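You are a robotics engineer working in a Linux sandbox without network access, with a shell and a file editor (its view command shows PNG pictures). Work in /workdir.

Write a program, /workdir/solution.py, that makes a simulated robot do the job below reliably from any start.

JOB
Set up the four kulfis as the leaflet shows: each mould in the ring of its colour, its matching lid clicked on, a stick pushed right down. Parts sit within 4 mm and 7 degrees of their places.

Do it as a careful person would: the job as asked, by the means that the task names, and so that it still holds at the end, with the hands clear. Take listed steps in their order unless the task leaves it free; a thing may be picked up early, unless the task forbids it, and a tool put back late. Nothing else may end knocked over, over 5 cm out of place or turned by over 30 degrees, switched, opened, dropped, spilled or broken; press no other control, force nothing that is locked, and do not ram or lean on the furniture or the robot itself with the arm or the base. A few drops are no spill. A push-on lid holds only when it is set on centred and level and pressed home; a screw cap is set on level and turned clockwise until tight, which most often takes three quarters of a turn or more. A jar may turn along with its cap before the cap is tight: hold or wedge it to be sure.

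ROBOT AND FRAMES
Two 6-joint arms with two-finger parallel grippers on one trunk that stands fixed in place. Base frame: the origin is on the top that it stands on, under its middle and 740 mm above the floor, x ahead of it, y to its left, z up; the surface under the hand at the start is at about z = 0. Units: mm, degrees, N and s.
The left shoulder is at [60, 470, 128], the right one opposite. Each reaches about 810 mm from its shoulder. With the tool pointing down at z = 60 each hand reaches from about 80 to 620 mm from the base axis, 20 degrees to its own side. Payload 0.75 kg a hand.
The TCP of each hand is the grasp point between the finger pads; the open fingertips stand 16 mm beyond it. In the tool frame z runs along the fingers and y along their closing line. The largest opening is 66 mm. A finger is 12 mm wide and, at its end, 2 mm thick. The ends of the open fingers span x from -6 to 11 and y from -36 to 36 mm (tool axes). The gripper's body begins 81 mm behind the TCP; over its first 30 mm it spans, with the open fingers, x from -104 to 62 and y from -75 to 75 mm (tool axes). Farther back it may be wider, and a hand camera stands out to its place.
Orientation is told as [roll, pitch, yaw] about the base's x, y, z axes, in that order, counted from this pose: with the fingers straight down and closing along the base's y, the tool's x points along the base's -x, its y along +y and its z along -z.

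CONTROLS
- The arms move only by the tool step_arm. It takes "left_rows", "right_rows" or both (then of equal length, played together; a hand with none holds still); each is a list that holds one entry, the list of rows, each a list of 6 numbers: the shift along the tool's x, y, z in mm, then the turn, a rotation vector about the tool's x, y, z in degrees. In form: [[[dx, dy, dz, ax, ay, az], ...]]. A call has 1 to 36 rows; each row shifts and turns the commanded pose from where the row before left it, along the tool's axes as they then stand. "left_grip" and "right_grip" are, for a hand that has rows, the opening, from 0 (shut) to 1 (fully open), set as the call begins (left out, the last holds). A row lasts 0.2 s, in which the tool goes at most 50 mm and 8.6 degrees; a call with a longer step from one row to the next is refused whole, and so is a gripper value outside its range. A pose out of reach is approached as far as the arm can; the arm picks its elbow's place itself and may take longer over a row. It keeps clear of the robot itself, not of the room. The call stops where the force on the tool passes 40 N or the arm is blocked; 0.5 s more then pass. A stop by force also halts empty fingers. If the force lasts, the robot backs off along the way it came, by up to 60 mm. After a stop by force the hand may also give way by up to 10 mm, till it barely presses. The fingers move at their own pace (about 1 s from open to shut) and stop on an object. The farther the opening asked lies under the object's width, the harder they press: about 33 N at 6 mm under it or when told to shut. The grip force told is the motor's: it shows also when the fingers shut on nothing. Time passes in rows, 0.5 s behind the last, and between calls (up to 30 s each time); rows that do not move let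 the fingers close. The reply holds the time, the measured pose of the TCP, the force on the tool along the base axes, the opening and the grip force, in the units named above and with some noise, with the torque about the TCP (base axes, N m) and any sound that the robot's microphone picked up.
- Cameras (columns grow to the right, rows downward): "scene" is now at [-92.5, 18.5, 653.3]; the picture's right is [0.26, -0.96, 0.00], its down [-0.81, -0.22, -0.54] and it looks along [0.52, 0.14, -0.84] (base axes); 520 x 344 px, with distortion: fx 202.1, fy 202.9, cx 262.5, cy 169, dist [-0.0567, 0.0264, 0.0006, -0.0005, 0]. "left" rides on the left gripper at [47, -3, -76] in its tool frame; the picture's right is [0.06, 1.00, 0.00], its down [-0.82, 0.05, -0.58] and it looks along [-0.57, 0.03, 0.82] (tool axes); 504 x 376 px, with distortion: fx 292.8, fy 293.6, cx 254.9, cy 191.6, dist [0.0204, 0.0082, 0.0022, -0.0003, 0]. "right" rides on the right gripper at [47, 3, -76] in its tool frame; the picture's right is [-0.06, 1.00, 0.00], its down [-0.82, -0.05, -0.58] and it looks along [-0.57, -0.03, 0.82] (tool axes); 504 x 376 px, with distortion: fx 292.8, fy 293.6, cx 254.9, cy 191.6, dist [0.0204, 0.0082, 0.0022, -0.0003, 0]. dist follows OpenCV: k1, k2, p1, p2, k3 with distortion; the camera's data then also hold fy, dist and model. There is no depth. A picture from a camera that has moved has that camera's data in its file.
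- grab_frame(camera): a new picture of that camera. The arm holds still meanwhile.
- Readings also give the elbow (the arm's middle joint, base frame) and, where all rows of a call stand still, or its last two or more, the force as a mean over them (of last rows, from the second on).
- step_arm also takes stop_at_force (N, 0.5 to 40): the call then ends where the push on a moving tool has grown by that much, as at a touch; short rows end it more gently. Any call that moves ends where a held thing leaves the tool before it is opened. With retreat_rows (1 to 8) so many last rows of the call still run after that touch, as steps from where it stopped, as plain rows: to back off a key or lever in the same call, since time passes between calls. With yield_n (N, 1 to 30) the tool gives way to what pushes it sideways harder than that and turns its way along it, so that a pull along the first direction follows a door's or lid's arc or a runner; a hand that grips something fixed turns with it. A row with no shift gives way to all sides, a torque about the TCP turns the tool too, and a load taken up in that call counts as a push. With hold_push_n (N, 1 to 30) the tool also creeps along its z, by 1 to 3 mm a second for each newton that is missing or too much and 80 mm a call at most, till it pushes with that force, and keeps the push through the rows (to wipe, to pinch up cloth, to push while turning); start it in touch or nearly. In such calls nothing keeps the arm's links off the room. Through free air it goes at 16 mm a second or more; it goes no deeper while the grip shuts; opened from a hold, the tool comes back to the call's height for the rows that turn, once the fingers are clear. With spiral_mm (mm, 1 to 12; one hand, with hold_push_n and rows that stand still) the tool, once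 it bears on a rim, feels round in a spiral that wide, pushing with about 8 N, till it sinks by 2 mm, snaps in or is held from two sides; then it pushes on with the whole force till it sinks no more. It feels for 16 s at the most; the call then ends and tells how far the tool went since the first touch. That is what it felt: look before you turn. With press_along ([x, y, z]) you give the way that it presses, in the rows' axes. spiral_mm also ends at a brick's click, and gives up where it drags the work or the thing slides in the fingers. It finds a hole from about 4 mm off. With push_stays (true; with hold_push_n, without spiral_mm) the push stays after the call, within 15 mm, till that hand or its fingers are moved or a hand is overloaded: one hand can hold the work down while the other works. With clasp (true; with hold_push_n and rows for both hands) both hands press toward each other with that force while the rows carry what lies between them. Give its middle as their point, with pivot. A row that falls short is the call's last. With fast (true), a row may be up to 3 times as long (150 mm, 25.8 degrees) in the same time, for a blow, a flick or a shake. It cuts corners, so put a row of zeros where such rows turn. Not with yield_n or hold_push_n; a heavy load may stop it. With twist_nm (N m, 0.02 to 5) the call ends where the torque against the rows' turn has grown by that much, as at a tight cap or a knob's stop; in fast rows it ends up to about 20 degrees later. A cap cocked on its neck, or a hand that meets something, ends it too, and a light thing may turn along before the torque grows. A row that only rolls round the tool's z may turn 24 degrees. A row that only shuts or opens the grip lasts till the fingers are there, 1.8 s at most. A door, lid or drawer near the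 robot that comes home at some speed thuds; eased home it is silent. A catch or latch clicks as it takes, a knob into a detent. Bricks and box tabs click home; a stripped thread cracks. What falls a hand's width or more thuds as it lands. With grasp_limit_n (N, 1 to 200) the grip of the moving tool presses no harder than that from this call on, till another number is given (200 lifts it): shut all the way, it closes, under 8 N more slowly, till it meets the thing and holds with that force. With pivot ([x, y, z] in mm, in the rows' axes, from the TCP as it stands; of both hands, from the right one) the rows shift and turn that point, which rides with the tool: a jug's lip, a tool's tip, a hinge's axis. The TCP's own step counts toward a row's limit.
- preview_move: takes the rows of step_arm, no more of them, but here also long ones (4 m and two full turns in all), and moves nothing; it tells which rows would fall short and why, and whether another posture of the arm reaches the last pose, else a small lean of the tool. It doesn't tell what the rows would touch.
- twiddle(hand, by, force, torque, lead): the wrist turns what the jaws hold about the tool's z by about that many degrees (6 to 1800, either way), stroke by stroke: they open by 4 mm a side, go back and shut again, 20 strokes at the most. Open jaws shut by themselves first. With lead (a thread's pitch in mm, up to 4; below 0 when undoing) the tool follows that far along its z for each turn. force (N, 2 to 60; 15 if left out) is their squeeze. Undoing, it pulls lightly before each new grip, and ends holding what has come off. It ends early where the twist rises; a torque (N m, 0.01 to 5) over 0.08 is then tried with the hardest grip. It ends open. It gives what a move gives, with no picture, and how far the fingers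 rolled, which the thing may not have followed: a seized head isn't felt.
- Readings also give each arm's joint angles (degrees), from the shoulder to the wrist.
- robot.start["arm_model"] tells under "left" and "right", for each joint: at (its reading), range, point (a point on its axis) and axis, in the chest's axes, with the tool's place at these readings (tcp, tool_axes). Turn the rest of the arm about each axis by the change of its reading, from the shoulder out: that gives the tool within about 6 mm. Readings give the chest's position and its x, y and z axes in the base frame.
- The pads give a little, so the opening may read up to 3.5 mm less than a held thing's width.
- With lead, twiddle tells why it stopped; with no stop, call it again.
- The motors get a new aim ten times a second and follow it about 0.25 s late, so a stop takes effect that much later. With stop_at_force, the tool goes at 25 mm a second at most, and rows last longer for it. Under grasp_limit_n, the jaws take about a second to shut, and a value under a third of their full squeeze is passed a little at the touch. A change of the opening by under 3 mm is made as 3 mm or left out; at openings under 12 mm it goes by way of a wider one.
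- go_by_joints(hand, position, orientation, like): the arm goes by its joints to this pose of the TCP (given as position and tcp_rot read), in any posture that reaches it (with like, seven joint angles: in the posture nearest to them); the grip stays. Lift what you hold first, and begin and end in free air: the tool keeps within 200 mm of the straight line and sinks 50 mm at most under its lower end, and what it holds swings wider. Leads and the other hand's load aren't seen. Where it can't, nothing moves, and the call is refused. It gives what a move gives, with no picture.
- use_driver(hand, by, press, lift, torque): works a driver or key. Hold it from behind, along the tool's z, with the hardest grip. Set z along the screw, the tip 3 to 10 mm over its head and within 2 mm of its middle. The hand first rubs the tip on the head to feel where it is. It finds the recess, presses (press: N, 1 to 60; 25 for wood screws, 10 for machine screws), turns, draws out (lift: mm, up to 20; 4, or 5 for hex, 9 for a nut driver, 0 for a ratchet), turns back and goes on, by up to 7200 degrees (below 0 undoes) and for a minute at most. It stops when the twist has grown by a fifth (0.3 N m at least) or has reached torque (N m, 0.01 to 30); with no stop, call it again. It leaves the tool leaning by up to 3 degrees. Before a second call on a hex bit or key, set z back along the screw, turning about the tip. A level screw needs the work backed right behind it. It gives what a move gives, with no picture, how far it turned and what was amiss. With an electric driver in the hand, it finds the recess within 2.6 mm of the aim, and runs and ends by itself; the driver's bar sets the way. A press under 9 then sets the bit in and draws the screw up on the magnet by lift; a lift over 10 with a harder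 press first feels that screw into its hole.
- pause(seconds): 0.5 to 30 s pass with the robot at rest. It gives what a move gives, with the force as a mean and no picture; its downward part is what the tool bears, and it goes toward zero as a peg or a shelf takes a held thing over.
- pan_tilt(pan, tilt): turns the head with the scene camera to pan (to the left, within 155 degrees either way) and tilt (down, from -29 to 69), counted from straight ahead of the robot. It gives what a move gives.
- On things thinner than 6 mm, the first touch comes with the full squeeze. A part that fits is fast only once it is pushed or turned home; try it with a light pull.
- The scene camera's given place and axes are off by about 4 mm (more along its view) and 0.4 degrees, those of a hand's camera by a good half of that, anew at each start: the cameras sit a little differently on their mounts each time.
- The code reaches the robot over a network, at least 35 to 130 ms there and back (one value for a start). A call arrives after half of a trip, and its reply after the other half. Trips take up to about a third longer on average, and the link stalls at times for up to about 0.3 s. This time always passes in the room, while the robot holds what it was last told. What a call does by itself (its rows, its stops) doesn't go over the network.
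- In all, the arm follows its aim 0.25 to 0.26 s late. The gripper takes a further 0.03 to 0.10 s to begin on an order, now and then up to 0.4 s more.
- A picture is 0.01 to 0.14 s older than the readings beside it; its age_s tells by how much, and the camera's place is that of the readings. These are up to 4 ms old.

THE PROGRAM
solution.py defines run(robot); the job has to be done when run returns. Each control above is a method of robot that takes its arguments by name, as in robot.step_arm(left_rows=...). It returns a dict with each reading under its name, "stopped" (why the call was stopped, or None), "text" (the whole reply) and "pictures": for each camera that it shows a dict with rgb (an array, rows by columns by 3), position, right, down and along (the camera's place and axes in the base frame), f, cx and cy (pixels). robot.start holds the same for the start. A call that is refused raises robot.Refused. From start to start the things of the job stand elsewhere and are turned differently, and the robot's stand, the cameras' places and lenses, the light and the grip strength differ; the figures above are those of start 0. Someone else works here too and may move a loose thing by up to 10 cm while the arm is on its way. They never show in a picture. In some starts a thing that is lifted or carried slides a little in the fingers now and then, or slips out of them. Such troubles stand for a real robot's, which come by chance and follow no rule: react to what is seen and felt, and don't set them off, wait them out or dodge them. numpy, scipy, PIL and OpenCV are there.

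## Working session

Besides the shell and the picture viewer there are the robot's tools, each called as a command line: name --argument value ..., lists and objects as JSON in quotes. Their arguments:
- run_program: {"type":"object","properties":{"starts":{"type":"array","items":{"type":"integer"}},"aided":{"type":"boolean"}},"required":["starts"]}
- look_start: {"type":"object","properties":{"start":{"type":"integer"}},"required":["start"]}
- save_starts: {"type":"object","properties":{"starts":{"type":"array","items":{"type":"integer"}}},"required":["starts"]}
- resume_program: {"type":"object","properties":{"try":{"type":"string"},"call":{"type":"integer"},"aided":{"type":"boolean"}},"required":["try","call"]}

Start 0 reads:
time: 0.0
left_position: [317.4, 155.7, 221.5]
left_tcp_rot: [1.0, 0.8, -0.3]
left_force: [-0.2, -0.6, -0.4]
left_wrist_torque: [-0.01, -0.02, 0.03]
left_finger_gap: 65.9
left_finger_force: 0.2
left_joint angles: [50.7, 10.0, 0.0, 78.5, 0.0, 92.8, 50.3]
left_elbow: [130.0, 384.2, 413.0]
right_position: [333.1, -112.7, 245.7]
right_tcp_rot: [-0.8, 0.7, 0.4]
right_force: [0.4, 0.0, 0.4]
right_wrist_torque: [0.0, -0.02, -0.02]
right_finger_gap: 65.9
right_finger_force: 0.0
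right_joint angles: [52.6, 20.1, 0.0, 59.2, 0.1, 101.9, 52.1]
right_elbow: [156.1, -344.0, 388.9]
chest position: [-0.1, 0.1, 127.8]
chest axes: [[1.0, 0.0, 0.0], [0.0, 1.0, 0.0], [0.0, 0.0, 1.0]]
head pan, tilt: [15.3, 57.6]
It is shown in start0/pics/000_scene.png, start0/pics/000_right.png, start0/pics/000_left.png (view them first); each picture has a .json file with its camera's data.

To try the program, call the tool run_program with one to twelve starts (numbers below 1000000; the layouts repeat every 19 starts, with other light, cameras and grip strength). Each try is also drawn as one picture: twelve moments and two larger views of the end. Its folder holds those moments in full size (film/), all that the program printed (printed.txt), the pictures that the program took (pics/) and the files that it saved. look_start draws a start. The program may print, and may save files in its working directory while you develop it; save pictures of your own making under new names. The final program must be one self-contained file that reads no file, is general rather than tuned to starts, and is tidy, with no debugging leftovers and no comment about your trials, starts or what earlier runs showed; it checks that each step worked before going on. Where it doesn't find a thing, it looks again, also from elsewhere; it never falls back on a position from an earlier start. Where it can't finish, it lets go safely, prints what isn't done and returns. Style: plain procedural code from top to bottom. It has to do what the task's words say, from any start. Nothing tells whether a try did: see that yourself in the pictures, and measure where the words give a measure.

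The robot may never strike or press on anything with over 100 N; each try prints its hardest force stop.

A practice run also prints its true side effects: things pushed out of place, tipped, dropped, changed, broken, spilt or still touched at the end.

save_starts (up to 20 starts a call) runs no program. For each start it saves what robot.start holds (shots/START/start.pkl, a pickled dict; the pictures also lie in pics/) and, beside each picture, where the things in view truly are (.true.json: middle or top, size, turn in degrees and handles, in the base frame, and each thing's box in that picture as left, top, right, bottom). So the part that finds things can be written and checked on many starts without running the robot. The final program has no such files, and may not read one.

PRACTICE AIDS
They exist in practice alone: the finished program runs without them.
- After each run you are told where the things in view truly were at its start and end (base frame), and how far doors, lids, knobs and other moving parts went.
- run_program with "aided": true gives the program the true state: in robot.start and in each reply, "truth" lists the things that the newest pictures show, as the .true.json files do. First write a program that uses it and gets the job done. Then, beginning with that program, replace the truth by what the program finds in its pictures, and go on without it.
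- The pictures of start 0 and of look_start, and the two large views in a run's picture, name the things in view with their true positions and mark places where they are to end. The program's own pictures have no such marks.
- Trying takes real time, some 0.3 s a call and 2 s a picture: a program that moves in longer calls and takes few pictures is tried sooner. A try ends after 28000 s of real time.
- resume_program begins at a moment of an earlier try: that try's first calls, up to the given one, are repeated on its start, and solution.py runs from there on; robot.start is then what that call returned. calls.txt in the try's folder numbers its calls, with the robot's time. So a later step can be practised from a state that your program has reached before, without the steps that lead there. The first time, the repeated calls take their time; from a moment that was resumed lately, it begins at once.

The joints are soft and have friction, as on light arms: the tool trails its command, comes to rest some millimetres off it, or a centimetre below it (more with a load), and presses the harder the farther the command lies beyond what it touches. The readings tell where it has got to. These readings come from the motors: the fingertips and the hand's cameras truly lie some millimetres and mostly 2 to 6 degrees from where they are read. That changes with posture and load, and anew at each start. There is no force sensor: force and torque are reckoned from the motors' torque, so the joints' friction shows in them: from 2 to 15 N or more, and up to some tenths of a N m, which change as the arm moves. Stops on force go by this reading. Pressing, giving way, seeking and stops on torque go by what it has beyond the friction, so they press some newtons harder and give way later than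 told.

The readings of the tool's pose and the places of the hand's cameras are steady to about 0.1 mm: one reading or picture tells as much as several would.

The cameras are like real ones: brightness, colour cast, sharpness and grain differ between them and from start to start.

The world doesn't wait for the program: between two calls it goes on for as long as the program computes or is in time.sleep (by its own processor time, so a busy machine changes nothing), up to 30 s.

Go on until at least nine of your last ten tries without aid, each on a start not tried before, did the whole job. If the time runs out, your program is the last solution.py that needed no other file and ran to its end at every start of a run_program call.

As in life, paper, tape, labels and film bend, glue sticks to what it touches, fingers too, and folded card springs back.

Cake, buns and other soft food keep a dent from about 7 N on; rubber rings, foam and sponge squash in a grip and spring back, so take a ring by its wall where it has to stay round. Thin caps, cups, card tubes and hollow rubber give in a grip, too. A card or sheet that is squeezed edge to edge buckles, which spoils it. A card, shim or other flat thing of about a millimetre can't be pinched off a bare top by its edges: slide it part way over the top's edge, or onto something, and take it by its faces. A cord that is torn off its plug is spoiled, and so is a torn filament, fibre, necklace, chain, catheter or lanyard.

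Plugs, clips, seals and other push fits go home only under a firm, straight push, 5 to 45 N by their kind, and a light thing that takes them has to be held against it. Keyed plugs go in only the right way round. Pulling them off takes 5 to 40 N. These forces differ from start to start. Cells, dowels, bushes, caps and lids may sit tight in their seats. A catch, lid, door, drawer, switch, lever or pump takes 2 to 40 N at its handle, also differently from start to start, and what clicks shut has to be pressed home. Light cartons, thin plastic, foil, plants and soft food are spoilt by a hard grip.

```bash
cd /workdir; ls -laR . | head -50; cat start0/pics/*.json; nproc; free -g; python3 -c "import cv2, scipy, numpy; print(cv2.__version__, scipy.__version__, numpy.__version__)"
```

```text
.:
total 16
drwxr-xr-x  4 agent agent 4096 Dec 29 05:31 .
drwxr-xr-x 22 root  root  4096 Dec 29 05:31 ..
drwxr-xr-x  2 agent agent 4096 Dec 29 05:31 pics
drwxr-xr-x  3 agent agent 4096 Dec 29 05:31 start0

./pics:
total 8
drwxr-xr-x 2 agent agent 4096 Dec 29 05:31 .
drwxr-xr-x 4 agent agent 4096 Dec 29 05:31 ..

./start0:
total 12
drwxr-xr-x 3 agent agent 4096 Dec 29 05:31 .
drwxr-xr-x 4 agent agent 4096 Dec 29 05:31 ..
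drwxr-xr-x 2 agent agent 4096 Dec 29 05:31 pics

./start0/pics:
total 756
drwxr-xr-x 2 agent agent   4096 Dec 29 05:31 .
drwxr-xr-x 3 agent agent   4096 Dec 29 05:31 ..
-rw-r--r-- 1 agent agent    273 Jan  1  1970 000_left.json
-rw-r--r-- 1 agent agent 250593 Jan  1  1970 000_left.png
-rw-r--r-- 1 agent agent    276 Jan  1  1970 000_right.json
-rw-r--r-- 1 agent agent 264178 Jan  1  1970 000_right.png
-rw-r--r-- 1 agent agent    272 Jan  1  1970 000_scene.json
-rw-r--r-- 1 agent agent 231715 Jan  1  1970 000_scene.png
{"position": [271.6, 152.6, 298.2], "right": [-0.0538, 0.9984, 0.0172], "down": [0.8249, 0.0347, 0.5642], "along": [0.5628, 0.0445, -0.8254], "f": 292.8, "cx": 254.9, "cy": 191.6, "fy": 293.6, "dist": [0.0204, 0.0082, 0.0022, -0.0003, 0], "model": "radial", "age_s": 0.027}{"position": [286.6, -109.6, 320.7], "right": [0.0526, 0.9985, -0.0162], "down": [0.8237, -0.0341, 0.5661], "along": [0.5646, -0.0432, -0.8242], "f": 292.8, "cx": 254.9, "cy": 191.6, "fy": 293.6, "dist": [0.0204, 0.0082, 0.0022, -0.0003, 0], "model": "radial", "age_s": 0.029}{"position": [-92.5, 18.5, 653.3], "right": [0.2647, -0.9643, 0.0], "down": [-0.8141, -0.2235, -0.536], "along": [0.5169, 0.1419, -0.8442], "f": 202.1, "cx": 262.5, "cy": 169.0, "fy": 202.9, "dist": [-0.0567, 0.0264, 0.0006, -0.0005, 0], "model": "radial", "age_s": 0.045}2
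               total        used        free      shared  buff/cache   available
Mem:               3           0           3           0           0           3
Swap:              0           0           0
4.12.0 1.16.1 2.3.5
```

View /workdir/start0/pics/000_scene.png

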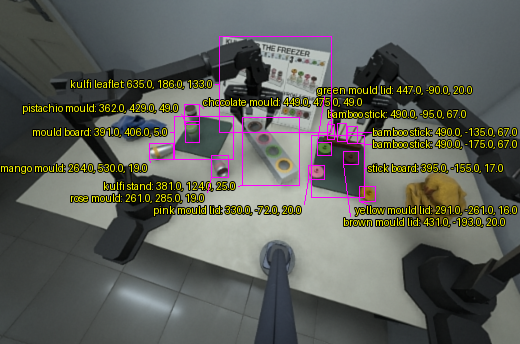

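View /workdir/start0/pics/000_right.png

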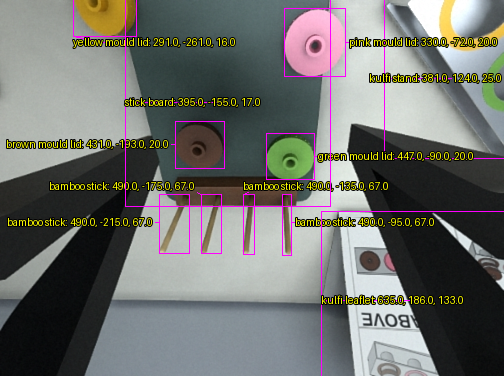

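View /workdir/start0/pics/000_left.png

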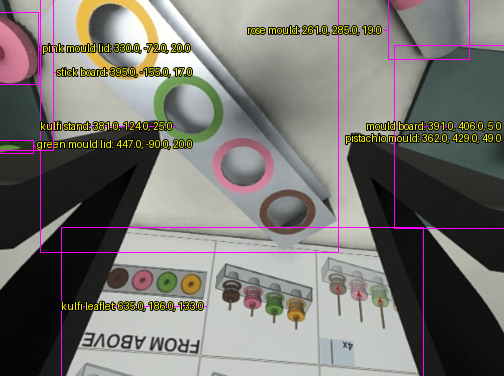

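save_starts --starts '[0,1,2,3,4,5,6,7,8,9,10,11,12,13,14,15,16,17,18]'

```text
shots/0: start.pkl, pics/000_scene.true.json, pics/000_right.true.json, pics/000_left.true.json
shots/1: start.pkl, pics/000_scene.true.json, pics/000_right.true.json, pics/000_left.true.json
shots/2: start.pkl, pics/000_scene.true.json, pics/000_right.true.json, pics/000_left.true.json
shots/3: start.pkl, pics/000_scene.true.json, pics/000_right.true.json, pics/000_left.true.json
shots/4: start.pkl, pics/000_scene.true.json, pics/000_right.true.json, pics/000_left.true.json
shots/5: start.pkl, pics/000_scene.true.json, pics/000_right.true.json, pics/000_left.true.json
shots/6: start.pkl, pics/000_scene.true.json, pics/000_right.true.json, pics/000_left.true.json
shots/7: start.pkl, pics/000_scene.true.json, pics/000_right.true.json, pics/000_left.true.json
shots/8: start.pkl, pics/000_scene.true.json, pics/000_right.true.json, pics/000_left.true.json
shots/9: start.pkl, pics/000_scene.true.json, pics/000_right.true.json, pics/000_left.true.json
shots/10: start.pkl, pics/000_scene.true.json, pics/000_right.true.json, pics/000_left.true.json
shots/11: start.pkl, pics/000_scene.true.json, pics/000_right.true.json, pics/000_left.true.json
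shots/12: start.pkl, pics/000_scene.true.json, pics/000_right.true.json, pics/000_left.true.json
shots/13: start.pkl, pics/000_scene.true.json, pics/000_right.true.json, pics/000_left.true.json
shots/14: start.pkl, pics/000_scene.true.json, pics/000_right.true.json, pics/000_left.true.json
shots/15: start.pkl, pics/000_scene.true.json, pics/000_right.true.json, pics/000_left.true.json
shots/16: start.pkl, pics/000_scene.true.json, pics/000_right.true.json, pics/000_left.true.json
shots/17: start.pkl, pics/000_scene.true.json, pics/000_right.true.json, pics/000_left.true.json
shots/18: start.pkl, pics/000_scene.true.json, pics/000_right.true.json, pics/000_left.true.json
```

look_start --start 1

```text
time: 0.0
left_position: [368.4, 197.3, 222.1]
left_tcp_rot: [0.8, 0.9, -0.2]
left_force: [-0.5, 0.2, -0.2]
left_wrist_torque: [-0.02, 0.0, 0.0]
left_finger_gap: 66.0
left_finger_force: 0.1
left_joint angles: [41.5, 11.1, 0.0, 76.9, 0.0, 93.3, 41.2]
left_elbow: [147.2, 393.0, 411.0]
right_position: [334.1, -109.0, 221.1]
right_tcp_rot: [-1.1, 0.6, 0.6]
right_force: [-0.1, 0.2, 0.5]
right_wrist_torque: [-0.03, 0.0, 0.02]
right_finger_gap: 66.0
right_finger_force: 0.0
right_joint angles: [52.9, 20.2, 0.0, 63.8, -0.1, 97.3, 52.3]
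right_elbow: [156.0, -343.0, 389.1]
chest position: [0.1, -0.1, 127.9]
chest axes: [[1.0, 0.0004, 0.0], [-0.0004, 1.0, 0.0], [0.0, 0.0, 1.0]]
head pan, tilt: [20.5, 45.8]
pictures: runs/002_start1/pics/000_scene.png, runs/002_start1/pics/000_right.png, runs/002_start1/pics/000_left.png
```

```bash
cd /workdir; ls -R shots/0 runs; cat shots/0/pics/000_scene.true.json; echo; python3 -c "
import pickle
d=pickle.load(open('shots/0/start.pkl','rb'))
for k,v in d.items():
    if k=='pictures':
        for c,p in v.items(): print(c,{a:(b if a!='rgb' else b.shape) for a,b in p.items()})
    else: print(k,':',v)
"
```

```text
runs:
002_start1

runs/002_start1:
pics

runs/002_start1/pics:
000_left.json
000_left.png
000_right.json
000_right.png
000_scene.json
000_scene.png

shots/0:
pics
start.pkl

shots/0/pics:
000_left.json
000_left.png
000_left.true.json
000_right.json
000_right.png
000_right.true.json
000_scene.json
000_scene.png
000_scene.true.json
{"time_s": 0.0, "things": [{"name": "kulfi stand", "centre": [381.0, 124.0, 25.0], "size": [300.0, 80.0, 49.0], "yaw": 45.0, "tilt": 0, "foot_top_z": [0.0, 49.0], "box": [242, 117, 299, 185]}, {"name": "mango mould", "centre": [264.0, 530.0, 19.0], "size": [46.0, 46.0, 80.0], "yaw": 51.0, "tilt": 84, "foot_top_z": [-17.0, 56.0], "box": [149, 143, 173, 159]}, {"name": "bamboo stick", "centre": [490.0, -95.0, 67.0], "size": [6.0, 6.0, 115.0], "yaw": -90.0, "tilt": 0, "foot_top_z": [9.0, 124.0], "box": [327, 124, 334, 139]}, {"name": "pistachio mould", "centre": [362.0, 429.0, 49.0], "size": [46.0, 46.0, 80.0], "yaw": 84.0, "tilt": 0, "foot_top_z": [9.0, 89.0], "box": [185, 121, 199, 142]}, {"name": "bamboo stick", "centre": [490.0, -135.0, 67.0], "size": [6.0, 6.0, 115.0], "yaw": -90.0, "tilt": 0, "foot_top_z": [9.0, 124.0], "box":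 [337, 123, 346, 141]}, {"name": "rose mould", "centre": [261.0, 285.0, 19.0], "size": [46.0, 46.0, 80.0], "yaw": -51.0, "tilt": 84, "foot_top_z": [-17.0, 56.0], "box": [211, 155, 228, 177]}, {"name": "bamboo stick", "centre": [490.0, -175.0, 67.0], "size": [6.0, 6.0, 115.0], "yaw": -90.0, "tilt": 0, "foot_top_z": [9.0, 124.0], "box": [347, 126, 357, 143]}, {"name": "chocolate mould", "centre": [449.0, 475.0, 49.0], "size": [46.0, 46.0, 80.0], "yaw": 39.0, "tilt": 0, "foot_top_z": [9.0, 89.0], "box": [184, 104, 199, 124]}, {"name": "bamboo stick", "centre": [490.0, -215.0, 67.0], "size": [6.0, 6.0, 115.0], "yaw": -90.0, "tilt": 0, "foot_top_z": [9.0, 124.0]}, {"name": "yellow mould lid", "centre": [291.0, -261.0, 16.0], "size": [54.0, 54.0, 21.0], "yaw": 31.0, "tilt": 13, "foot_top_z": [-3.0, 35.0], "box": [359, 186, 375, 201]}, {"name": "green mould lid", "centre": [447.0, -90.0, 20.0], "size": [54.0, 54.0, 21.0], "yaw": -2.0, "tilt": 0, "foot_top_z": [9.0, 30.0], "box": [317, 142, 331, 155]}, {"name": "pink mould lid", "centre": [330.0, -72.0, 20.0], "size": [54.0, 54.0, 21.0], "yaw": 69.0, "tilt": 0, "foot_top_z": [9.0, 30.0], "box": [308, 165, 324, 179]}, {"name": "brown mould lid", "centre": [431.0, -193.0, 20.0], "size": [54.0, 54.0, 21.0], "yaw": 161.0, "tilt": 0, "foot_top_z": [9.0, 30.0], "box": [343, 151, 358, 164]}, {"name": "stick board", "centre": [395.0, -155.0, 17.0], "size": [190.0, 240.0, 33.0], "yaw": -90.0, "tilt": 0, "foot_top_z": [0.0, 33.0], "box": [311, 135, 364, 197]}, {"name": "mould board", "centre": [391.0, 406.0, 5.0], "size": [190.0, 200.0, 9.0], "yaw": -91.0, "tilt": 0, "foot_top_z": [0.0, 9.0], "box": [174, 116, 233, 159]}, {"name": "kulfi leaflet", "centre": [635.0, 186.0, 133.0], "size": [420.0, 193.0, 265.0], "yaw": -91.0, "tilt": 0, "foot_top_z":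 [0.0, 265.0], "box": [219, 36, 331, 132]}]}
stopped : None
text : time: 0.0
left_position: [317.4, 155.7, 221.5]
left_tcp_rot: [1.0, 0.8, -0.3]
left_force: [-0.2, -0.6, -0.4]
left_wrist_torque: [-0.01, -0.02, 0.03]
left_finger_gap: 65.9
left_finger_force: 0.2
left_joint angles: [50.7, 10.0, 0.0, 78.5, 0.0, 92.8, 50.3]
left_elbow: [130.0, 384.2, 413.0]
right_position: [333.1, -112.7, 245.7]
right_tcp_rot: [-0.8, 0.7, 0.4]
right_force: [0.4, 0.0, 0.4]
right_wrist_torque: [0.0, -0.02, -0.02]
right_finger_gap: 65.9
right_finger_force: 0.0
right_joint angles: [52.6, 20.1, 0.0, 59.2, 0.1, 101.9, 52.1]
right_elbow: [156.1, -344.0, 388.9]
chest position: [-0.1, 0.1, 127.8]
chest axes: [[1.0, 0.0, 0.0], [0.0, 1.0, 0.0], [0.0, 0.0, 1.0]]
head pan, tilt: [15.3, 57.6]
time : 0.0
left_position : [317.4, 155.7, 221.5]
left_tcp_rot : [1.0, 0.8, -0.3]
left_force : [-0.2, -0.6, -0.4]
left_wrist_torque : [-0.01, -0.02, 0.03]
left_finger_gap : 65.9
left_finger_force : 0.2
left_joint angles : [50.7, 10.0, 0.0, 78.5, 0.0, 92.8, 50.3]
left_elbow : [130.0, 384.2, 413.0]
right_position : [333.1, -112.7, 245.7]
right_tcp_rot : [-0.8, 0.7, 0.4]
right_force : [0.4, 0.0, 0.4]
right_wrist_torque : [0.0, -0.02, -0.02]
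right_finger_gap : 65.9
right_finger_force : 0.0
right_joint angles : [52.6, 20.1, 0.0, 59.2, 0.1, 101.9, 52.1]
right_elbow : [156.1, -344.0, 388.9]
chest position : [-0.1, 0.1, 127.8]
chest axes : [[1.0, 0.0, 0.0], [0.0, 1.0, 0.0], [0.0, 0.0, 1.0]]
head pan, tilt : [15.3, 57.6]
scene {'position': array([-92.5,  18.5, 653.3]), 'right': array([ 0.2647, -0.9643,  0.    ]), 'down': array([-0.8141, -0.2235, -0.536 ]), 'along': array([ 0.5169,  0.1419, -0.8442]), 'f': 202.1, 'cx': 262.5, 'cy': 169.0, 'fy': 202.9, 'dist': array([-0.0567,  0.0264,  0.0006, -0.0005,  0.    ]), 'model': 'radial', 'age_s': 0.045, 'rgb': (344, 520, 3)}
right {'position': array([ 286.6, -109.6,  320.7]), 'right': array([ 0.0526,  0.9985, -0.0162]), 'down': array([ 0.8237, -0.0341,  0.5661]), 'along': array([ 0.5646, -0.0432, -0.8242]), 'f': 292.8, 'cx': 254.9, 'cy': 191.6, 'fy': 293.6, 'dist': array([ 0.0204,  0.0082,  0.0022, -0.0003,  0.    ]), 'model': 'radial', 'age_s': 0.029, 'rgb': (376, 504, 3)}
left {'position': array([271.6, 152.6, 298.2]), 'right': array([-0.0538,  0.9984,  0.0172]), 'down': array([0.8249, 0.0347, 0.5642]), 'along': array([ 0.5628,  0.0445, -0.8254]), 'f': 292.8, 'cx': 254.9, 'cy': 191.6, 'fy': 293.6, 'dist': array([ 0.0204,  0.0082,  0.0022, -0.0003,  0.    ]), 'model': 'radial', 'age_s': 0.027, 'rgb': (376, 504, 3)}
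arm_model : {'left': {'at': [50.69, 10.0, 0.0, 78.45, 0.01, 92.84, 50.35], 'range': [[-175.0, 175.0], [-104.0, 70.0], [0.0, 0.0], [2.0, 178.0], [-175.0, 175.0], [-105.0, 126.0], [-175.0, 175.0]], 'point': [[60.0, 470.0, -48.0], [60.0, 470.0, 0.0], [60.0, 470.0, 0.0], [130.1, 384.3, 285.1], [256.8, 229.6, 290.5], [320.1, 152.3, 293.2], [318.6, 154.1, 188.5]], 'axis': [[0.0, 0.0, -1.0], [0.7738, 0.6335, 0.0], [0.0, 0.0, 0.0], [0.7738, 0.6335, 0.0], [-0.6332, 0.7735, -0.027], [0.7738, 0.6335, -0.0002], [0.0144, -0.0173, 0.9997]], 'slides': [False, False, False, False, False, False, False], 'tcp': [317.3, 155.7, 93.6], 'tool_axes': [[-0.9999, 0.0052, 0.0137], [0.0054, 0.9998, 0.0173], [-0.0136, 0.0173, -0.9998]]}, 'right': {'at': [52.59, 20.06, 0.0, 59.16, 0.05, 101.89, 52.13], 'range': [[-175.0, 175.0], [-104.0, 70.0], [0.0, 0.0], [2.0, 178.0], [-175.0, 175.0], [-105.0, 126.0], [-175.0, 175.0]], 'point': [[60.0, -470.0, -48.0], [60.0, -470.0, 0.0], [60.0, -470.0, 0.0], [156.5, -343.8, 261.4], [275.9, -187.8, 298.8], [335.5, -109.8, 317.5], [334.2, -111.3, 212.8]], 'axis': [[0.0, 0.0, 1.0], [-0.7943, 0.6075, 0.0], [0.0, 0.0, 0.0], [-0.7943, 0.6075, 0.0], [0.5968, 0.7803, 0.187], [-0.7944, 0.6074, 0.0009], [-0.0125, -0.0149, -0.9998]], 'slides': [False, False, False, False, False, False, False], 'tcp': [333.1, -112.7, 117.8], 'tool_axes': [[-0.9999, -0.0074, 0.0118], [-0.0075, 0.9999, -0.0148], [-0.0117, -0.0149, -0.9998]]}}
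```

View /workdir/runs/002_start1/pics/000_scene.png

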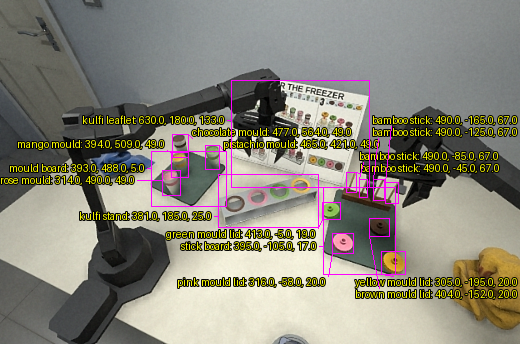

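```bash
cd /workdir; python3 -c "
import json,pickle
for s in range(19):
    T={}
    for c in ['scene','left','right']:
        for t in json.load(open(f'shots/{s}/pics/000_{c}.true.json'))['things']:
            T[(t['name'],tuple(t['centre']))]=t
    d=pickle.load(open(f'shots/{s}/start.pkl','rb'))
    print('---',s,d['left_position'],d['right_position'],d['head pan, tilt'],d['pictures']['scene']['position'], d['arm_model']['left']['point'][1], d['arm_model']['right']['point'][1])
    for k in sorted(T):
        t=T[k]
        if t['name']=='bamboo stick': continue
        print('  ',t['name'][:16].ljust(16),[int(v) for v in t['centre']],[int(v) for v in t['size']],int(t['yaw']),t['tilt'], end=' |')
    print('  sticks',[([int(v) for v in T[k]['centre']],T[k]['yaw'],T[k]['tilt']) for k in sorted(T) if k[0]=='bamboo stick'])
" | sed 's/  */ /g'
python3 -c "
import pickle,cv2,numpy as np
ims=[]
for s in range(19):
    d=pickle.load(open(f'/workdir/shots/{s}/start.pkl','rb'))
    im=d['pictures']['scene']['rgb'][:,:,::-1].copy()
    cv2.putText(im,str(s),(5,20),0,0.7,(0,255,255),2)
    ims.append(im)
ims.append(ims[0]*0)
import os; os.makedirs('/workdir/v',exist_ok=True)
cv2.imwrite('/workdir/v/sc_a.png',np.vstack([np.hstack(ims[i*3:i*3+3]) for i in range(3)]))
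cv2.imwrite('/workdir/v/sc_b.png',np.vstack([np.hstack(ims[9+i*3:9+i*3+3]) for i in range(3)]))
"
```

```text
--- 0 [317.4, 155.7, 221.5] [333.1, -112.7, 245.7] [15.3, 57.6] [-92.5 18.5 653.3] [60.0, 470.0, 0.0] [60.0, -470.0, 0.0]
 brown mould lid [431, -193, 20] [54, 54, 21] 161 0 | chocolate mould [449, 475, 49] [46, 46, 80] 39 0 | green mould lid [447, -90, 20] [54, 54, 21] -2 0 | kulfi leaflet [635, 186, 133] [420, 193, 265] -91 0 | kulfi stand [381, 124, 25] [300, 80, 49] 45 0 | mango mould [264, 530, 19] [46, 46, 80] 51 84 | mould board [391, 406, 5] [190, 200, 9] -91 0 | pink mould lid [330, -72, 20] [54, 54, 21] 69 0 | pistachio mould [362, 429, 49] [46, 46, 80] 84 0 | rose mould [261, 285, 19] [46, 46, 80] -51 84 | stick board [395, -155, 17] [190, 240, 33] -90 0 | yellow mould lid [291, -261, 16] [54, 54, 21] 31 13 | sticks [([490, -215, 67], -90.0, 0), ([490, -175, 67], -90.0, 0), ([490, -135, 67], -90.0, 0), ([490, -95, 67], -90.0, 0)]
--- 1 [368.4, 197.3, 222.1] [334.1, -109.0, 221.1] [20.5, 45.8] [-83.7 28.6 669. ] [60.0, 470.0, 0.0] [60.0, -470.0, 0.0]
 brown mould lid [404, -152, 20] [54, 54, 21] -90 0 | chocolate mould [477, 564, 49] [46, 46, 80] -163 0 | green mould lid [413, -5, 19] [54, 54, 21] -137 20 | kulfi leaflet [630, 180, 133] [420, 193, 265] -90 0 | kulfi stand [381, 185, 25] [300, 80, 49] 130 0 | mango mould [394, 509, 49] [46, 46, 80] -51 0 | mould board [393, 488, 5] [190, 200, 9] -97 0 | pink mould lid [316, -58, 20] [54, 54, 21] -90 0 | pistachio mould [465, 421, 49] [46, 46, 80] -61 0 | rose mould [314, 490, 49] [46, 46, 80] 137 0 | stick board [395, -105, 17] [190, 240, 33] -90 0 | yellow mould lid [305, -195, 20] [54, 54, 21] -69 0 | sticks [([490, -165, 67], -90.0, 0), ([490, -125, 67], -90.0, 0), ([490, -85, 67], -90.0, 0), ([490,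 -45, 67], -90.0, 0)]
--- 2 [341.9, 85.9, 220.5] [315.2, -157.7, 221.5] [7.5, 60.8] [-94.3 8.7 649.6] [60.0, 470.0, 0.0] [60.0, -470.0, 0.0]
 brown mould lid [381, -308, 18] [54, 54, 21] 30 16 | chocolate mould [364, 396, 49] [46, 46, 80] -172 0 | green mould lid [337, -143, 20] [54, 54, 21] -178 0 | kulfi leaflet [591, 63, 133] [420, 193, 265] -91 0 | kulfi stand [311, 88, 25] [300, 80, 49] -33 0 | mango mould [273, 505, 20] [46, 46, 80] -161 84 | mould board [332, 375, 5] [190, 200, 9] -86 0 | pink mould lid [266, -158, 20] [54, 54, 21] -90 0 | pistachio mould [348, 316, 49] [46, 46, 80] -149 0 | rose mould [263, 350, 49] [46, 46, 80] 117 0 | stick board [345, -205, 17] [190, 240, 33] -90 0 | yellow mould lid [266, -252, 20] [54, 54, 21] -90 0 | sticks [([440, -265, 67], -90.0, 0), ([440, -225, 67], -90.0, 0), ([440, -185, 67], -90.0, 0), ([440, -145, 67], -90.0, 0)]
--- 3 [279.5, 73.0, 271.6] [318.1, -152.0, 221.7] [9.5, 52.8] [-86. 12.4 659.4] [60.0, 470.0, 0.0] [60.0, -470.0, 0.0]
 brown mould lid [338, -266, 20] [54, 54, 21] -166 0 | chocolate mould [364, 491, 19] [46, 46, 80] 12 84 | green mould lid [354, -158, 20] [54, 54, 21] -90 0 | kulfi leaflet [590, 92, 133] [420, 193, 265] -89 0 | kulfi stand [304, 139, 25] [300, 80, 49] 3 0 | mango mould [344, 327, 49] [46, 46, 80] 17 0 | mould board [359, 355, 5] [190, 200, 9] -94 0 | pink mould lid [269, -112, 20] [54, 54, 21] 32 0 | pistachio mould [409, 285, 49] [46, 46, 80] 4 0 | rose mould [215, 305, 19] [46, 46, 80] 93 84 | stick board [345, -205, 17] [190, 240, 33] -90 0 | yellow mould lid [266, -252, 20] [54, 54, 21] -90 0 | sticks [([440, -265, 67], -90.0, 0), ([440, -225, 67], -90.0, 0), ([440, -185, 67], -90.0, 0), ([440, -145, 67], -90.0, 0)]
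--- 4 [281.3, 66.6, 275.4] [302.7, -181.6, 250.3] [6.6, 58.0] [-90.9 8. 652.9] [60.0, 470.0, 0.0] [60.0, -470.0, 0.0]
 brown mould lid [384, -260, 20] [54, 54, 21] -95 0 | chocolate mould [352, 466, 49] [46, 46, 80] 14 0 | green mould lid [379, -136, 20] [54, 54, 21] -132 0 | kulfi leaflet [583, 26, 133] [420, 193, 265] -90 0 | kulfi stand [310, 95, 25] [300, 80, 49] 111 0 | mango mould [217, 487, 40] [46, 46, 80] 58 0 | mould board [334, 378, 5] [190, 200, 9] -90 0 | pink mould lid [266, -158, 20] [54, 54, 21] -90 0 | pistachio mould [418, 364, 49] [46, 46, 80] 151 0 | rose mould [301, 385, 49] [46, 46, 80] 138 0 | stick board [345, -205, 17] [190, 240, 33] -90 0 | yellow mould lid [248, -271, 20] [54, 54, 21] -4 0 | sticks [([440, -265, 67], -90.0, 0), ([440, -225, 67], -90.0, 0), ([440, -185, 67], -90.0, 0), ([440, -145, 67], -90.0, 0)]
--- 5 [346.5, 61.1, 219.9] [290.7, -201.2, 291.6] [6.9, 45.9] [-79.2 9.7 668.8] [60.0, 470.0, 0.0] [60.0, -470.0, 0.0]
 brown mould lid [435, -306, 20] [54, 54, 21] -90 0 | chocolate mould [425, 399, 49] [46, 46, 80] -145 0 | green mould lid [392, -198, 20] [54, 54, 21] 2 0 | kulfi leaflet [632, 93, 133] [420, 193, 265] -91 0 | kulfi stand [361, 14, 25] [300, 80, 49] 144 0 | mango mould [295, 328, 49] [46, 46, 80] 17 0 | mould board [392, 315, 5] [190, 200, 9] -88 0 | pink mould lid [316, -208, 20] [54, 54, 21] -90 0 | pistachio mould [473, 318, 49] [46, 46, 80] 46 0 | rose mould [254, 249, 19] [46, 46, 80] 113 84 | stick board [395, -255, 17] [190, 240, 33] -90 0 | yellow mould lid [288, -355, 16] [54, 54, 21] 75 13 | sticks [([490, -315, 67], -90.0, 0), ([490, -275, 67], -90.0, 0), ([490, -235, 67], -90.0, 0), ([490, -195, 67], -90.0, 0)]
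--- 6 [350.5, 33.1, 220.0] [315.2, -274.8, 277.0] [-9.8, 61.0] [-94.8 -11.4 649.4] [60.0, 470.0, 0.0] [60.0, -470.0, 0.0]
 brown mould lid [438, -384, 20] [54, 54, 21] 1 0 | chocolate mould [453, 358, 49] [46, 46, 80] 110 0 | green mould lid [414, -242, 20] [54, 54, 21] -77 0 | kulfi leaflet [633, 25, 133] [420, 193, 265] -92 0 | kulfi stand [363, -14, 25] [300, 80, 49] 115 0 | mango mould [343, 360, 49] [46, 46, 80] -89 0 | mould board [397, 271, 5] [190, 200, 9] -94 0 | pink mould lid [316, -258, 20] [54, 54, 21] -90 0 | pistachio mould [425, 219, 49] [46, 46, 80] -80 0 | rose mould [330, 195, 49] [46, 46, 80] -116 0 | stick board [395, -305, 17] [190, 240, 33] -90 0 | yellow mould lid [322, -410, 17] [54, 54, 21] -16 16 | sticks [([490, -365, 67], -90.0, 0), ([490, -325, 67], -90.0, 0), ([490, -285, 67], -90.0, 0), ([490, -245, 67], -90.0, 0)]
--- 7 [341.5, 88.2, 220.3] [337.1, -246.1, 222.9] [16.5, 52.6] [-87.8 21.3 659.6] [60.0, 470.0, 0.0] [60.0, -470.0, 0.0]
 brown mould lid [354, -252, 20] [54, 54, 21] -90 0 | chocolate mould [426, 397, 49] [46, 46, 80] -67 0 | green mould lid [391, -144, 20] [54, 54, 21] -78 0 | kulfi leaflet [589, 100, 133] [420, 193, 265] -92 0 | kulfi stand [308, -4, 25] [300, 80, 49] 163 0 | mango mould [288, 412, 49] [46, 46, 80] 79 0 | mould board [351, 357, 5] [190, 200, 9] -88 0 | pink mould lid [266, -158, 20] [54, 54, 21] -90 0 | pistachio mould [335, 269, 49] [46, 46, 80] 81 0 | rose mould [269, 330, 49] [46, 46, 80] 92 0 | stick board [345, -205, 17] [190, 240, 33] -90 0 | yellow mould lid [266, -252, 20] [54, 54, 21] -90 0 | sticks [([440, -265, 67], -90.0, 0), ([440, -225, 67], -90.0, 0), ([440, -185, 67], -90.0, 0), ([440, -145, 67], -90.0, 0)]
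--- 8 [309.5, 170.9, 272.0] [337.6, -96.5, 221.0] [16.2, 52.9] [-88. 20.9 659.4] [60.0, 470.0, 0.0] [60.0, -470.0, 0.0]
 brown mould lid [380, -206, 18] [54, 54, 21] -147 18 | chocolate mould [411, 480, 49] [46, 46, 80] -120 0 | green mould lid [354, -58, 20] [54, 54, 21] -90 0 | kulfi leaflet [582, 151, 133] [420, 193, 265] -89 0 | kulfi stand [354, 173, 25] [300, 80, 49] -60 0 | mango mould [316, 537, 49] [46, 46, 80] 48 0 | mould board [344, 465, 5] [190, 200, 9] -83 0 | pink mould lid [274, -53, 20] [54, 54, 21] -5 0 | pistachio mould [462, 343, 19] [46, 46, 80] 179 84 | rose mould [341, 400, 49] [46, 46, 80] 35 0 | stick board [345, -105, 17] [190, 240, 33] -90 0 | yellow mould lid [243, -202, 17] [54, 54, 21] -57 15 | sticks [([440, -165, 67], -90.0, 0), ([440, -125, 67], -90.0, 0), ([440, -85, 67], -90.0, 0), ([440, -45, 67], -90.0, 0)]
--- 9 [282.1, 61.0, 271.3] [275.0, -222.8, 311.9] [1.5, 51.9] [-84. 2. 660.6] [60.0, 470.0, 0.0] [60.0, -470.0, 0.0]
 brown mould lid [420, -323, 20] [54, 54, 21] 178 0 | chocolate mould [398, 419, 49] [46, 46, 80] -178 0 | green mould lid [432, -191, 20] [54, 54, 21] 34 0 | kulfi leaflet [643, 13, 133] [420, 193, 265] -90 0 | kulfi stand [357, 50, 25] [300, 80, 49] 42 0 | mango mould [338, 354, 49] [46, 46, 80] 76 0 | mould board [368, 336, 5] [190, 200, 9] -78 0 | pink mould lid [327, -165, 20] [54, 54, 21] 11 0 | pistachio mould [453, 297, 49] [46, 46, 80] 163 0 | rose mould [345, 268, 49] [46, 46, 80] 89 0 | stick board [395, -255, 17] [190, 240, 33] -90 0 | yellow mould lid [316, -302, 20] [54, 54, 21] -90 0 | sticks [([490, -315, 67], -90.0, 0), ([490, -275, 67], -90.0, 0), ([490, -235, 67], -90.0, 0), ([490, -195, 67], -90.0, 0)]
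--- 10 [336.5, 104.8, 221.0] [324.4, -135.5, 221.1] [18.1, 63.0] [-99.5 19.8 647. ] [60.0, 470.0, 0.0] [60.0, -470.0, 0.0]
 brown mould lid [354, -252, 20] [54, 54, 21] -90 0 | chocolate mould [372, 435, 49] [46, 46, 80] -169 0 | green mould lid [354, -158, 20] [54, 54, 21] -90 0 | kulfi leaflet [588, 88, 133] [420, 193, 265] -90 0 | kulfi stand [316, 138, 25] [300, 80, 49] -22 0 | mango mould [276, 455, 49] [46, 46, 80] 83 0 | mould board [340, 365, 5] [190, 200, 9] -90 0 | pink mould lid [279, -137, 20] [54, 54, 21] -72 0 | pistachio mould [390, 318, 49] [46, 46, 80] -90 0 | rose mould [309, 314, 49] [46, 46, 80] 37 0 | stick board [345, -205, 17] [190, 240, 33] -90 0 | yellow mould lid [266, -252, 20] [54, 54, 21] -90 0 | sticks [([440, -265, 67], -90.0, 0), ([440, -225, 67], -90.0, 0), ([440, -185, 67], -90.0, 0), ([440, -145, 67], -90.0, 0)]
--- 11 [328.4, 129.2, 221.6] [328.9, -125.1, 221.3] [17.6, 57.6] [-93.3 21.2 653.4] [60.0, 470.0, 0.0] [60.0, -470.0, 0.0]
 brown mould lid [429, -259, 17] [54, 54, 21] 58 16 | chocolate mould [457, 501, 49] [46, 46, 80] 24 0 | green mould lid [404, -108, 20] [54, 54, 21] -90 0 | kulfi leaflet [631, 210, 133] [420, 193, 265] -92 0 | kulfi stand [335, 165, 25] [300, 80, 49] 147 0 | mango mould [336, 457, 49] [46, 46, 80] -86 0 | mould board [390, 414, 5] [190, 200, 9] -86 0 | pink mould lid [316, -108, 20] [54, 54, 21] -90 0 | pistachio mould [362, 359, 49] [46, 46, 80] 63 0 | rose mould [253, 378, 19] [46, 46, 80] -90 84 | stick board [395, -155, 17] [190, 240, 33] -90 0 | yellow mould lid [308, -210, 20] [54, 54, 21] -68 0 | sticks [([490, -215, 67], -90.0, 0), ([490, -175, 67], -90.0, 0), ([490, -135, 67], -90.0, 0), ([490, -95, 67], -90.0, 0)]
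--- 12 [344.3, 75.1, 220.6] [312.6, -166.0, 280.4] [17.6, 56.4] [-92. 21.6 654.9] [60.0, 470.0, 0.0] [60.0, -470.0, 0.0]
 brown mould lid [337, -247, 20] [54, 54, 21] -97 0 | chocolate mould [354, 407, 49] [46, 46, 80] -12 0 | green mould lid [348, -154, 20] [54, 54, 21] -97 0 | kulfi leaflet [590, 66, 133] [420, 193, 265] -91 0 | kulfi stand [326, 89, 25] [300, 80, 49] -39 0 | mango mould [246, 443, 49] [46, 46, 80] -50 0 | mould board [340, 365, 5] [190, 200, 9] -90 0 | pink mould lid [266, -120, 20] [54, 54, 21] -23 0 | pistachio mould [381, 298, 49] [46, 46, 80] 27 0 | rose mould [251, 357, 49] [46, 46, 80] 146 0 | stick board [333, -200, 17] [190, 240, 33] -97 0 | yellow mould lid [249, -237, 20] [54, 54, 21] -97 0 | sticks [([420, -271, 67], -97.0, 0), ([425, -231, 67], -97.0, 0), ([430, -191, 67], -97.0, 0), ([435, -152, 67], -97.0, 0)]
--- 13 [317.5, 155.5, 220.7] [319.8, -147.5, 221.2] [19.9, 57.1] [-93.7 23.9 654. ] [60.0, 470.0, 0.0] [60.0, -470.0, 0.0]
 brown mould lid [424, -243, 20] [54, 54, 21] 100 0 | chocolate mould [450, 430, 49] [46, 46, 80] 45 0 | green mould lid [406, -142, 20] [54, 54, 21] -90 0 | kulfi leaflet [618, 149, 133] [420, 193, 265] -90 0 | kulfi stand [417, 128, 25] [300, 80, 49] -80 0 | mango mould [314, 548, 19] [46, 46, 80] -179 84 | mould board [377, 414, 5] [190, 200, 9] -89 0 | pink mould lid [325, -106, 20] [54, 54, 21] -176 0 | pistachio mould [457, 348, 49] [46, 46, 80] 43 0 | rose mould [371, 408, 49] [46, 46, 80] -25 0 | stick board [396, -189, 17] [190, 240, 33] -90 0 | yellow mould lid [316, -259, 20] [54, 54, 21] -135 0 | sticks [([491, -249, 67], -90.0, 0), ([491, -209, 67], -90.0, 0), ([492, -169, 67], -90.0, 0), ([492, -129, 67], -90.0, 0)]
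--- 14 [333.7, 114.2, 253.5] [316.8, -154.9, 222.0] [3.1, 58.0] [-90.5 3.7 653. ] [60.0, 470.0, 0.0] [60.0, -470.0, 0.0]
 brown mould lid [354, -252, 20] [54, 54, 21] -90 0 | chocolate mould [387, 471, 19] [46, 46, 80] 8 84 | green mould lid [354, -158, 20] [54, 54, 21] -90 0 | kulfi leaflet [595, 117, 133] [420, 193, 265] -90 0 | kulfi stand [301, 119, 25] [300, 80, 49] -178 0 | mango mould [324, 424, 49] [46, 46, 80] -173 0 | mould board [339, 331, 5] [190, 200, 9] -84 0 | pink mould lid [266, -158, 20] [54, 54, 21] -90 0 | pistachio mould [363, 338, 49] [46, 46, 80] 99 0 | rose mould [252, 293, 49] [46, 46, 80] 121 0 | stick board [345, -205, 17] [190, 240, 33] -90 0 | yellow mould lid [256, -278, 20] [54, 54, 21] -45 0 | sticks [([440, -265, 67], -90.0, 0), ([440, -225, 67], -90.0, 0), ([440, -185, 67], -90.0, 0), ([440, -145, 67], -90.0, 0)]
--- 15 [365.7, 200.8, 221.8] [314.8, -160.8, 260.1] [20.4, 54.8] [-91.6 25.4 656.9] [60.0, 470.0, 0.0] [60.0, -470.0, 0.0]
 brown mould lid [391, -177, 20] [54, 54, 21] 89 0 | chocolate mould [413, 566, 49] [46, 46, 80] 135 0 | green mould lid [380, -41, 20] [54, 54, 21] 116 0 | kulfi leaflet [580, 180, 133] [420, 193, 265] -90 0 | kulfi stand [317, 62, 25] [300, 80, 49] -178 0 | mango mould [215, 560, 20] [46, 46, 80] -92 84 | mould board [350, 480, 5] [190, 200, 9] -93 0 | pink mould lid [278, -49, 20] [54, 54, 21] 6 0 | pistachio mould [355, 417, 49] [46, 46, 80] 82 0 | rose mould [251, 439, 49] [46, 46, 80] 73 0 | stick board [342, -103, 17] [190, 240, 33] -89 0 | yellow mould lid [294, -208, 17] [54, 54, 21] -23 16 | sticks [([436, -41, 67], -89.0, 0), ([437, -81, 67], -89.0, 0), ([438, -121, 67], -89.0, 0), ([439, -161, 67], -89.0, 0)]
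--- 16 [318.5, 154.6, 258.8] [311.4, -166.2, 242.1] [8.3, 57.7] [-90.9 10. 653.2] [60.0, 470.0, 0.0] [60.0, -470.0, 0.0]
 brown mould lid [347, -292, 20] [54, 54, 21] 2 0 | chocolate mould [454, 503, 20] [46, 46, 80] 8 84 | green mould lid [354, -158, 20] [54, 54, 21] -90 0 | kulfi leaflet [571, 135, 133] [420, 193, 265] -91 0 | kulfi stand [296, 143, 25] [300, 80, 49] 173 0 | mango mould [259, 439, 49] [46, 46, 80] 161 0 | mould board [351, 366, 5] [190, 200, 9] -88 0 | pink mould lid [266, -158, 20] [54, 54, 21] -90 0 | pistachio mould [427, 385, 49] [46, 46, 80] 174 0 | rose mould [331, 215, 23] [46, 46, 80] 170 79 | stick board [345, -205, 17] [190, 240, 33] -90 0 | yellow mould lid [266, -252, 20] [54, 54, 21] -90 0 | sticks [([440, -265, 67], -90.0, 0), ([440, -225, 67], -90.0, 0), ([440, -185, 67], -90.0, 0), ([440, -145, 67], -90.0, 0)]
--- 17 [353.6, 221.7, 222.1] [341.7, -81.1, 220.5] [26.5, 58.3] [-97.4 31.3 651.2] [60.0, 470.0, 0.0] [60.0, -470.0, 0.0]
 brown mould lid [382, -174, 20] [54, 54, 21] 104 0 | chocolate mould [384, 600, 19] [46, 46, 80] 17 84 | green mould lid [386, -24, 20] [54, 54, 21] -113 0 | kulfi leaflet [574, 252, 133] [420, 193, 265] -92 0 | kulfi stand [309, 172, 25] [300, 80, 49] 41 0 | mango mould [335, 614, 19] [46, 46, 80] -14 84 | mould board [340, 465, 5] [190, 200, 9] -90 0 | pink mould lid [272, -24, 20] [54, 54, 21] 77 0 | pistachio mould [394, 387, 49] [46, 46, 80] 56 0 | rose mould [272, 381, 49] [46, 46, 80] 23 0 | stick board [345, -105, 17] [190, 240, 33] -90 0 | yellow mould lid [245, -199, 17] [54, 54, 21] -92 16 | sticks [([440, -165, 67], -90.0, 0), ([440, -125, 67], -90.0, 0), ([440, -85, 67], -90.0, 0), ([440, -45, 67], -90.0, 0)]
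--- 18 [341.2, 87.8, 220.3] [415.8, -335.8, 222.2] [12.7, 55.9] [-89.8 15.8 655.5] [60.0, 470.0, 0.0] [60.0, -470.0, 0.0]
 brown mould lid [406, -333, 20] [54, 54, 21] -143 0 | chocolate mould [425, 373, 49] [46, 46, 80] -16 0 | green mould lid [445, -210, 20] [54, 54, 21] 84 0 | kulfi leaflet [633, 39, 133] [420, 193, 265] -91 0 | kulfi stand [344, 113, 25] [300, 80, 49] 4 0 | mango mould [307, 386, 49] [46, 46, 80] 76 0 | mould board [394, 304, 5] [190, 200, 9] -88 0 | pink mould lid [363, -185, 20] [54, 54, 21] -151 0 | pistachio mould [458, 225, 49] [46, 46, 80] -38 0 | rose mould [333, 281, 49] [46, 46, 80] 89 0 | stick board [395, -255, 17] [190, 240, 33] -90 0 | yellow mould lid [316, -302, 20] [54, 54, 21] -90 0 | sticks [([490, -315, 67], -90.0, 0), ([490, -275, 67], -90.0, 0), ([490, -235, 67], -90.0, 0), ([490, -195, 67], -90.0, 0)]
```

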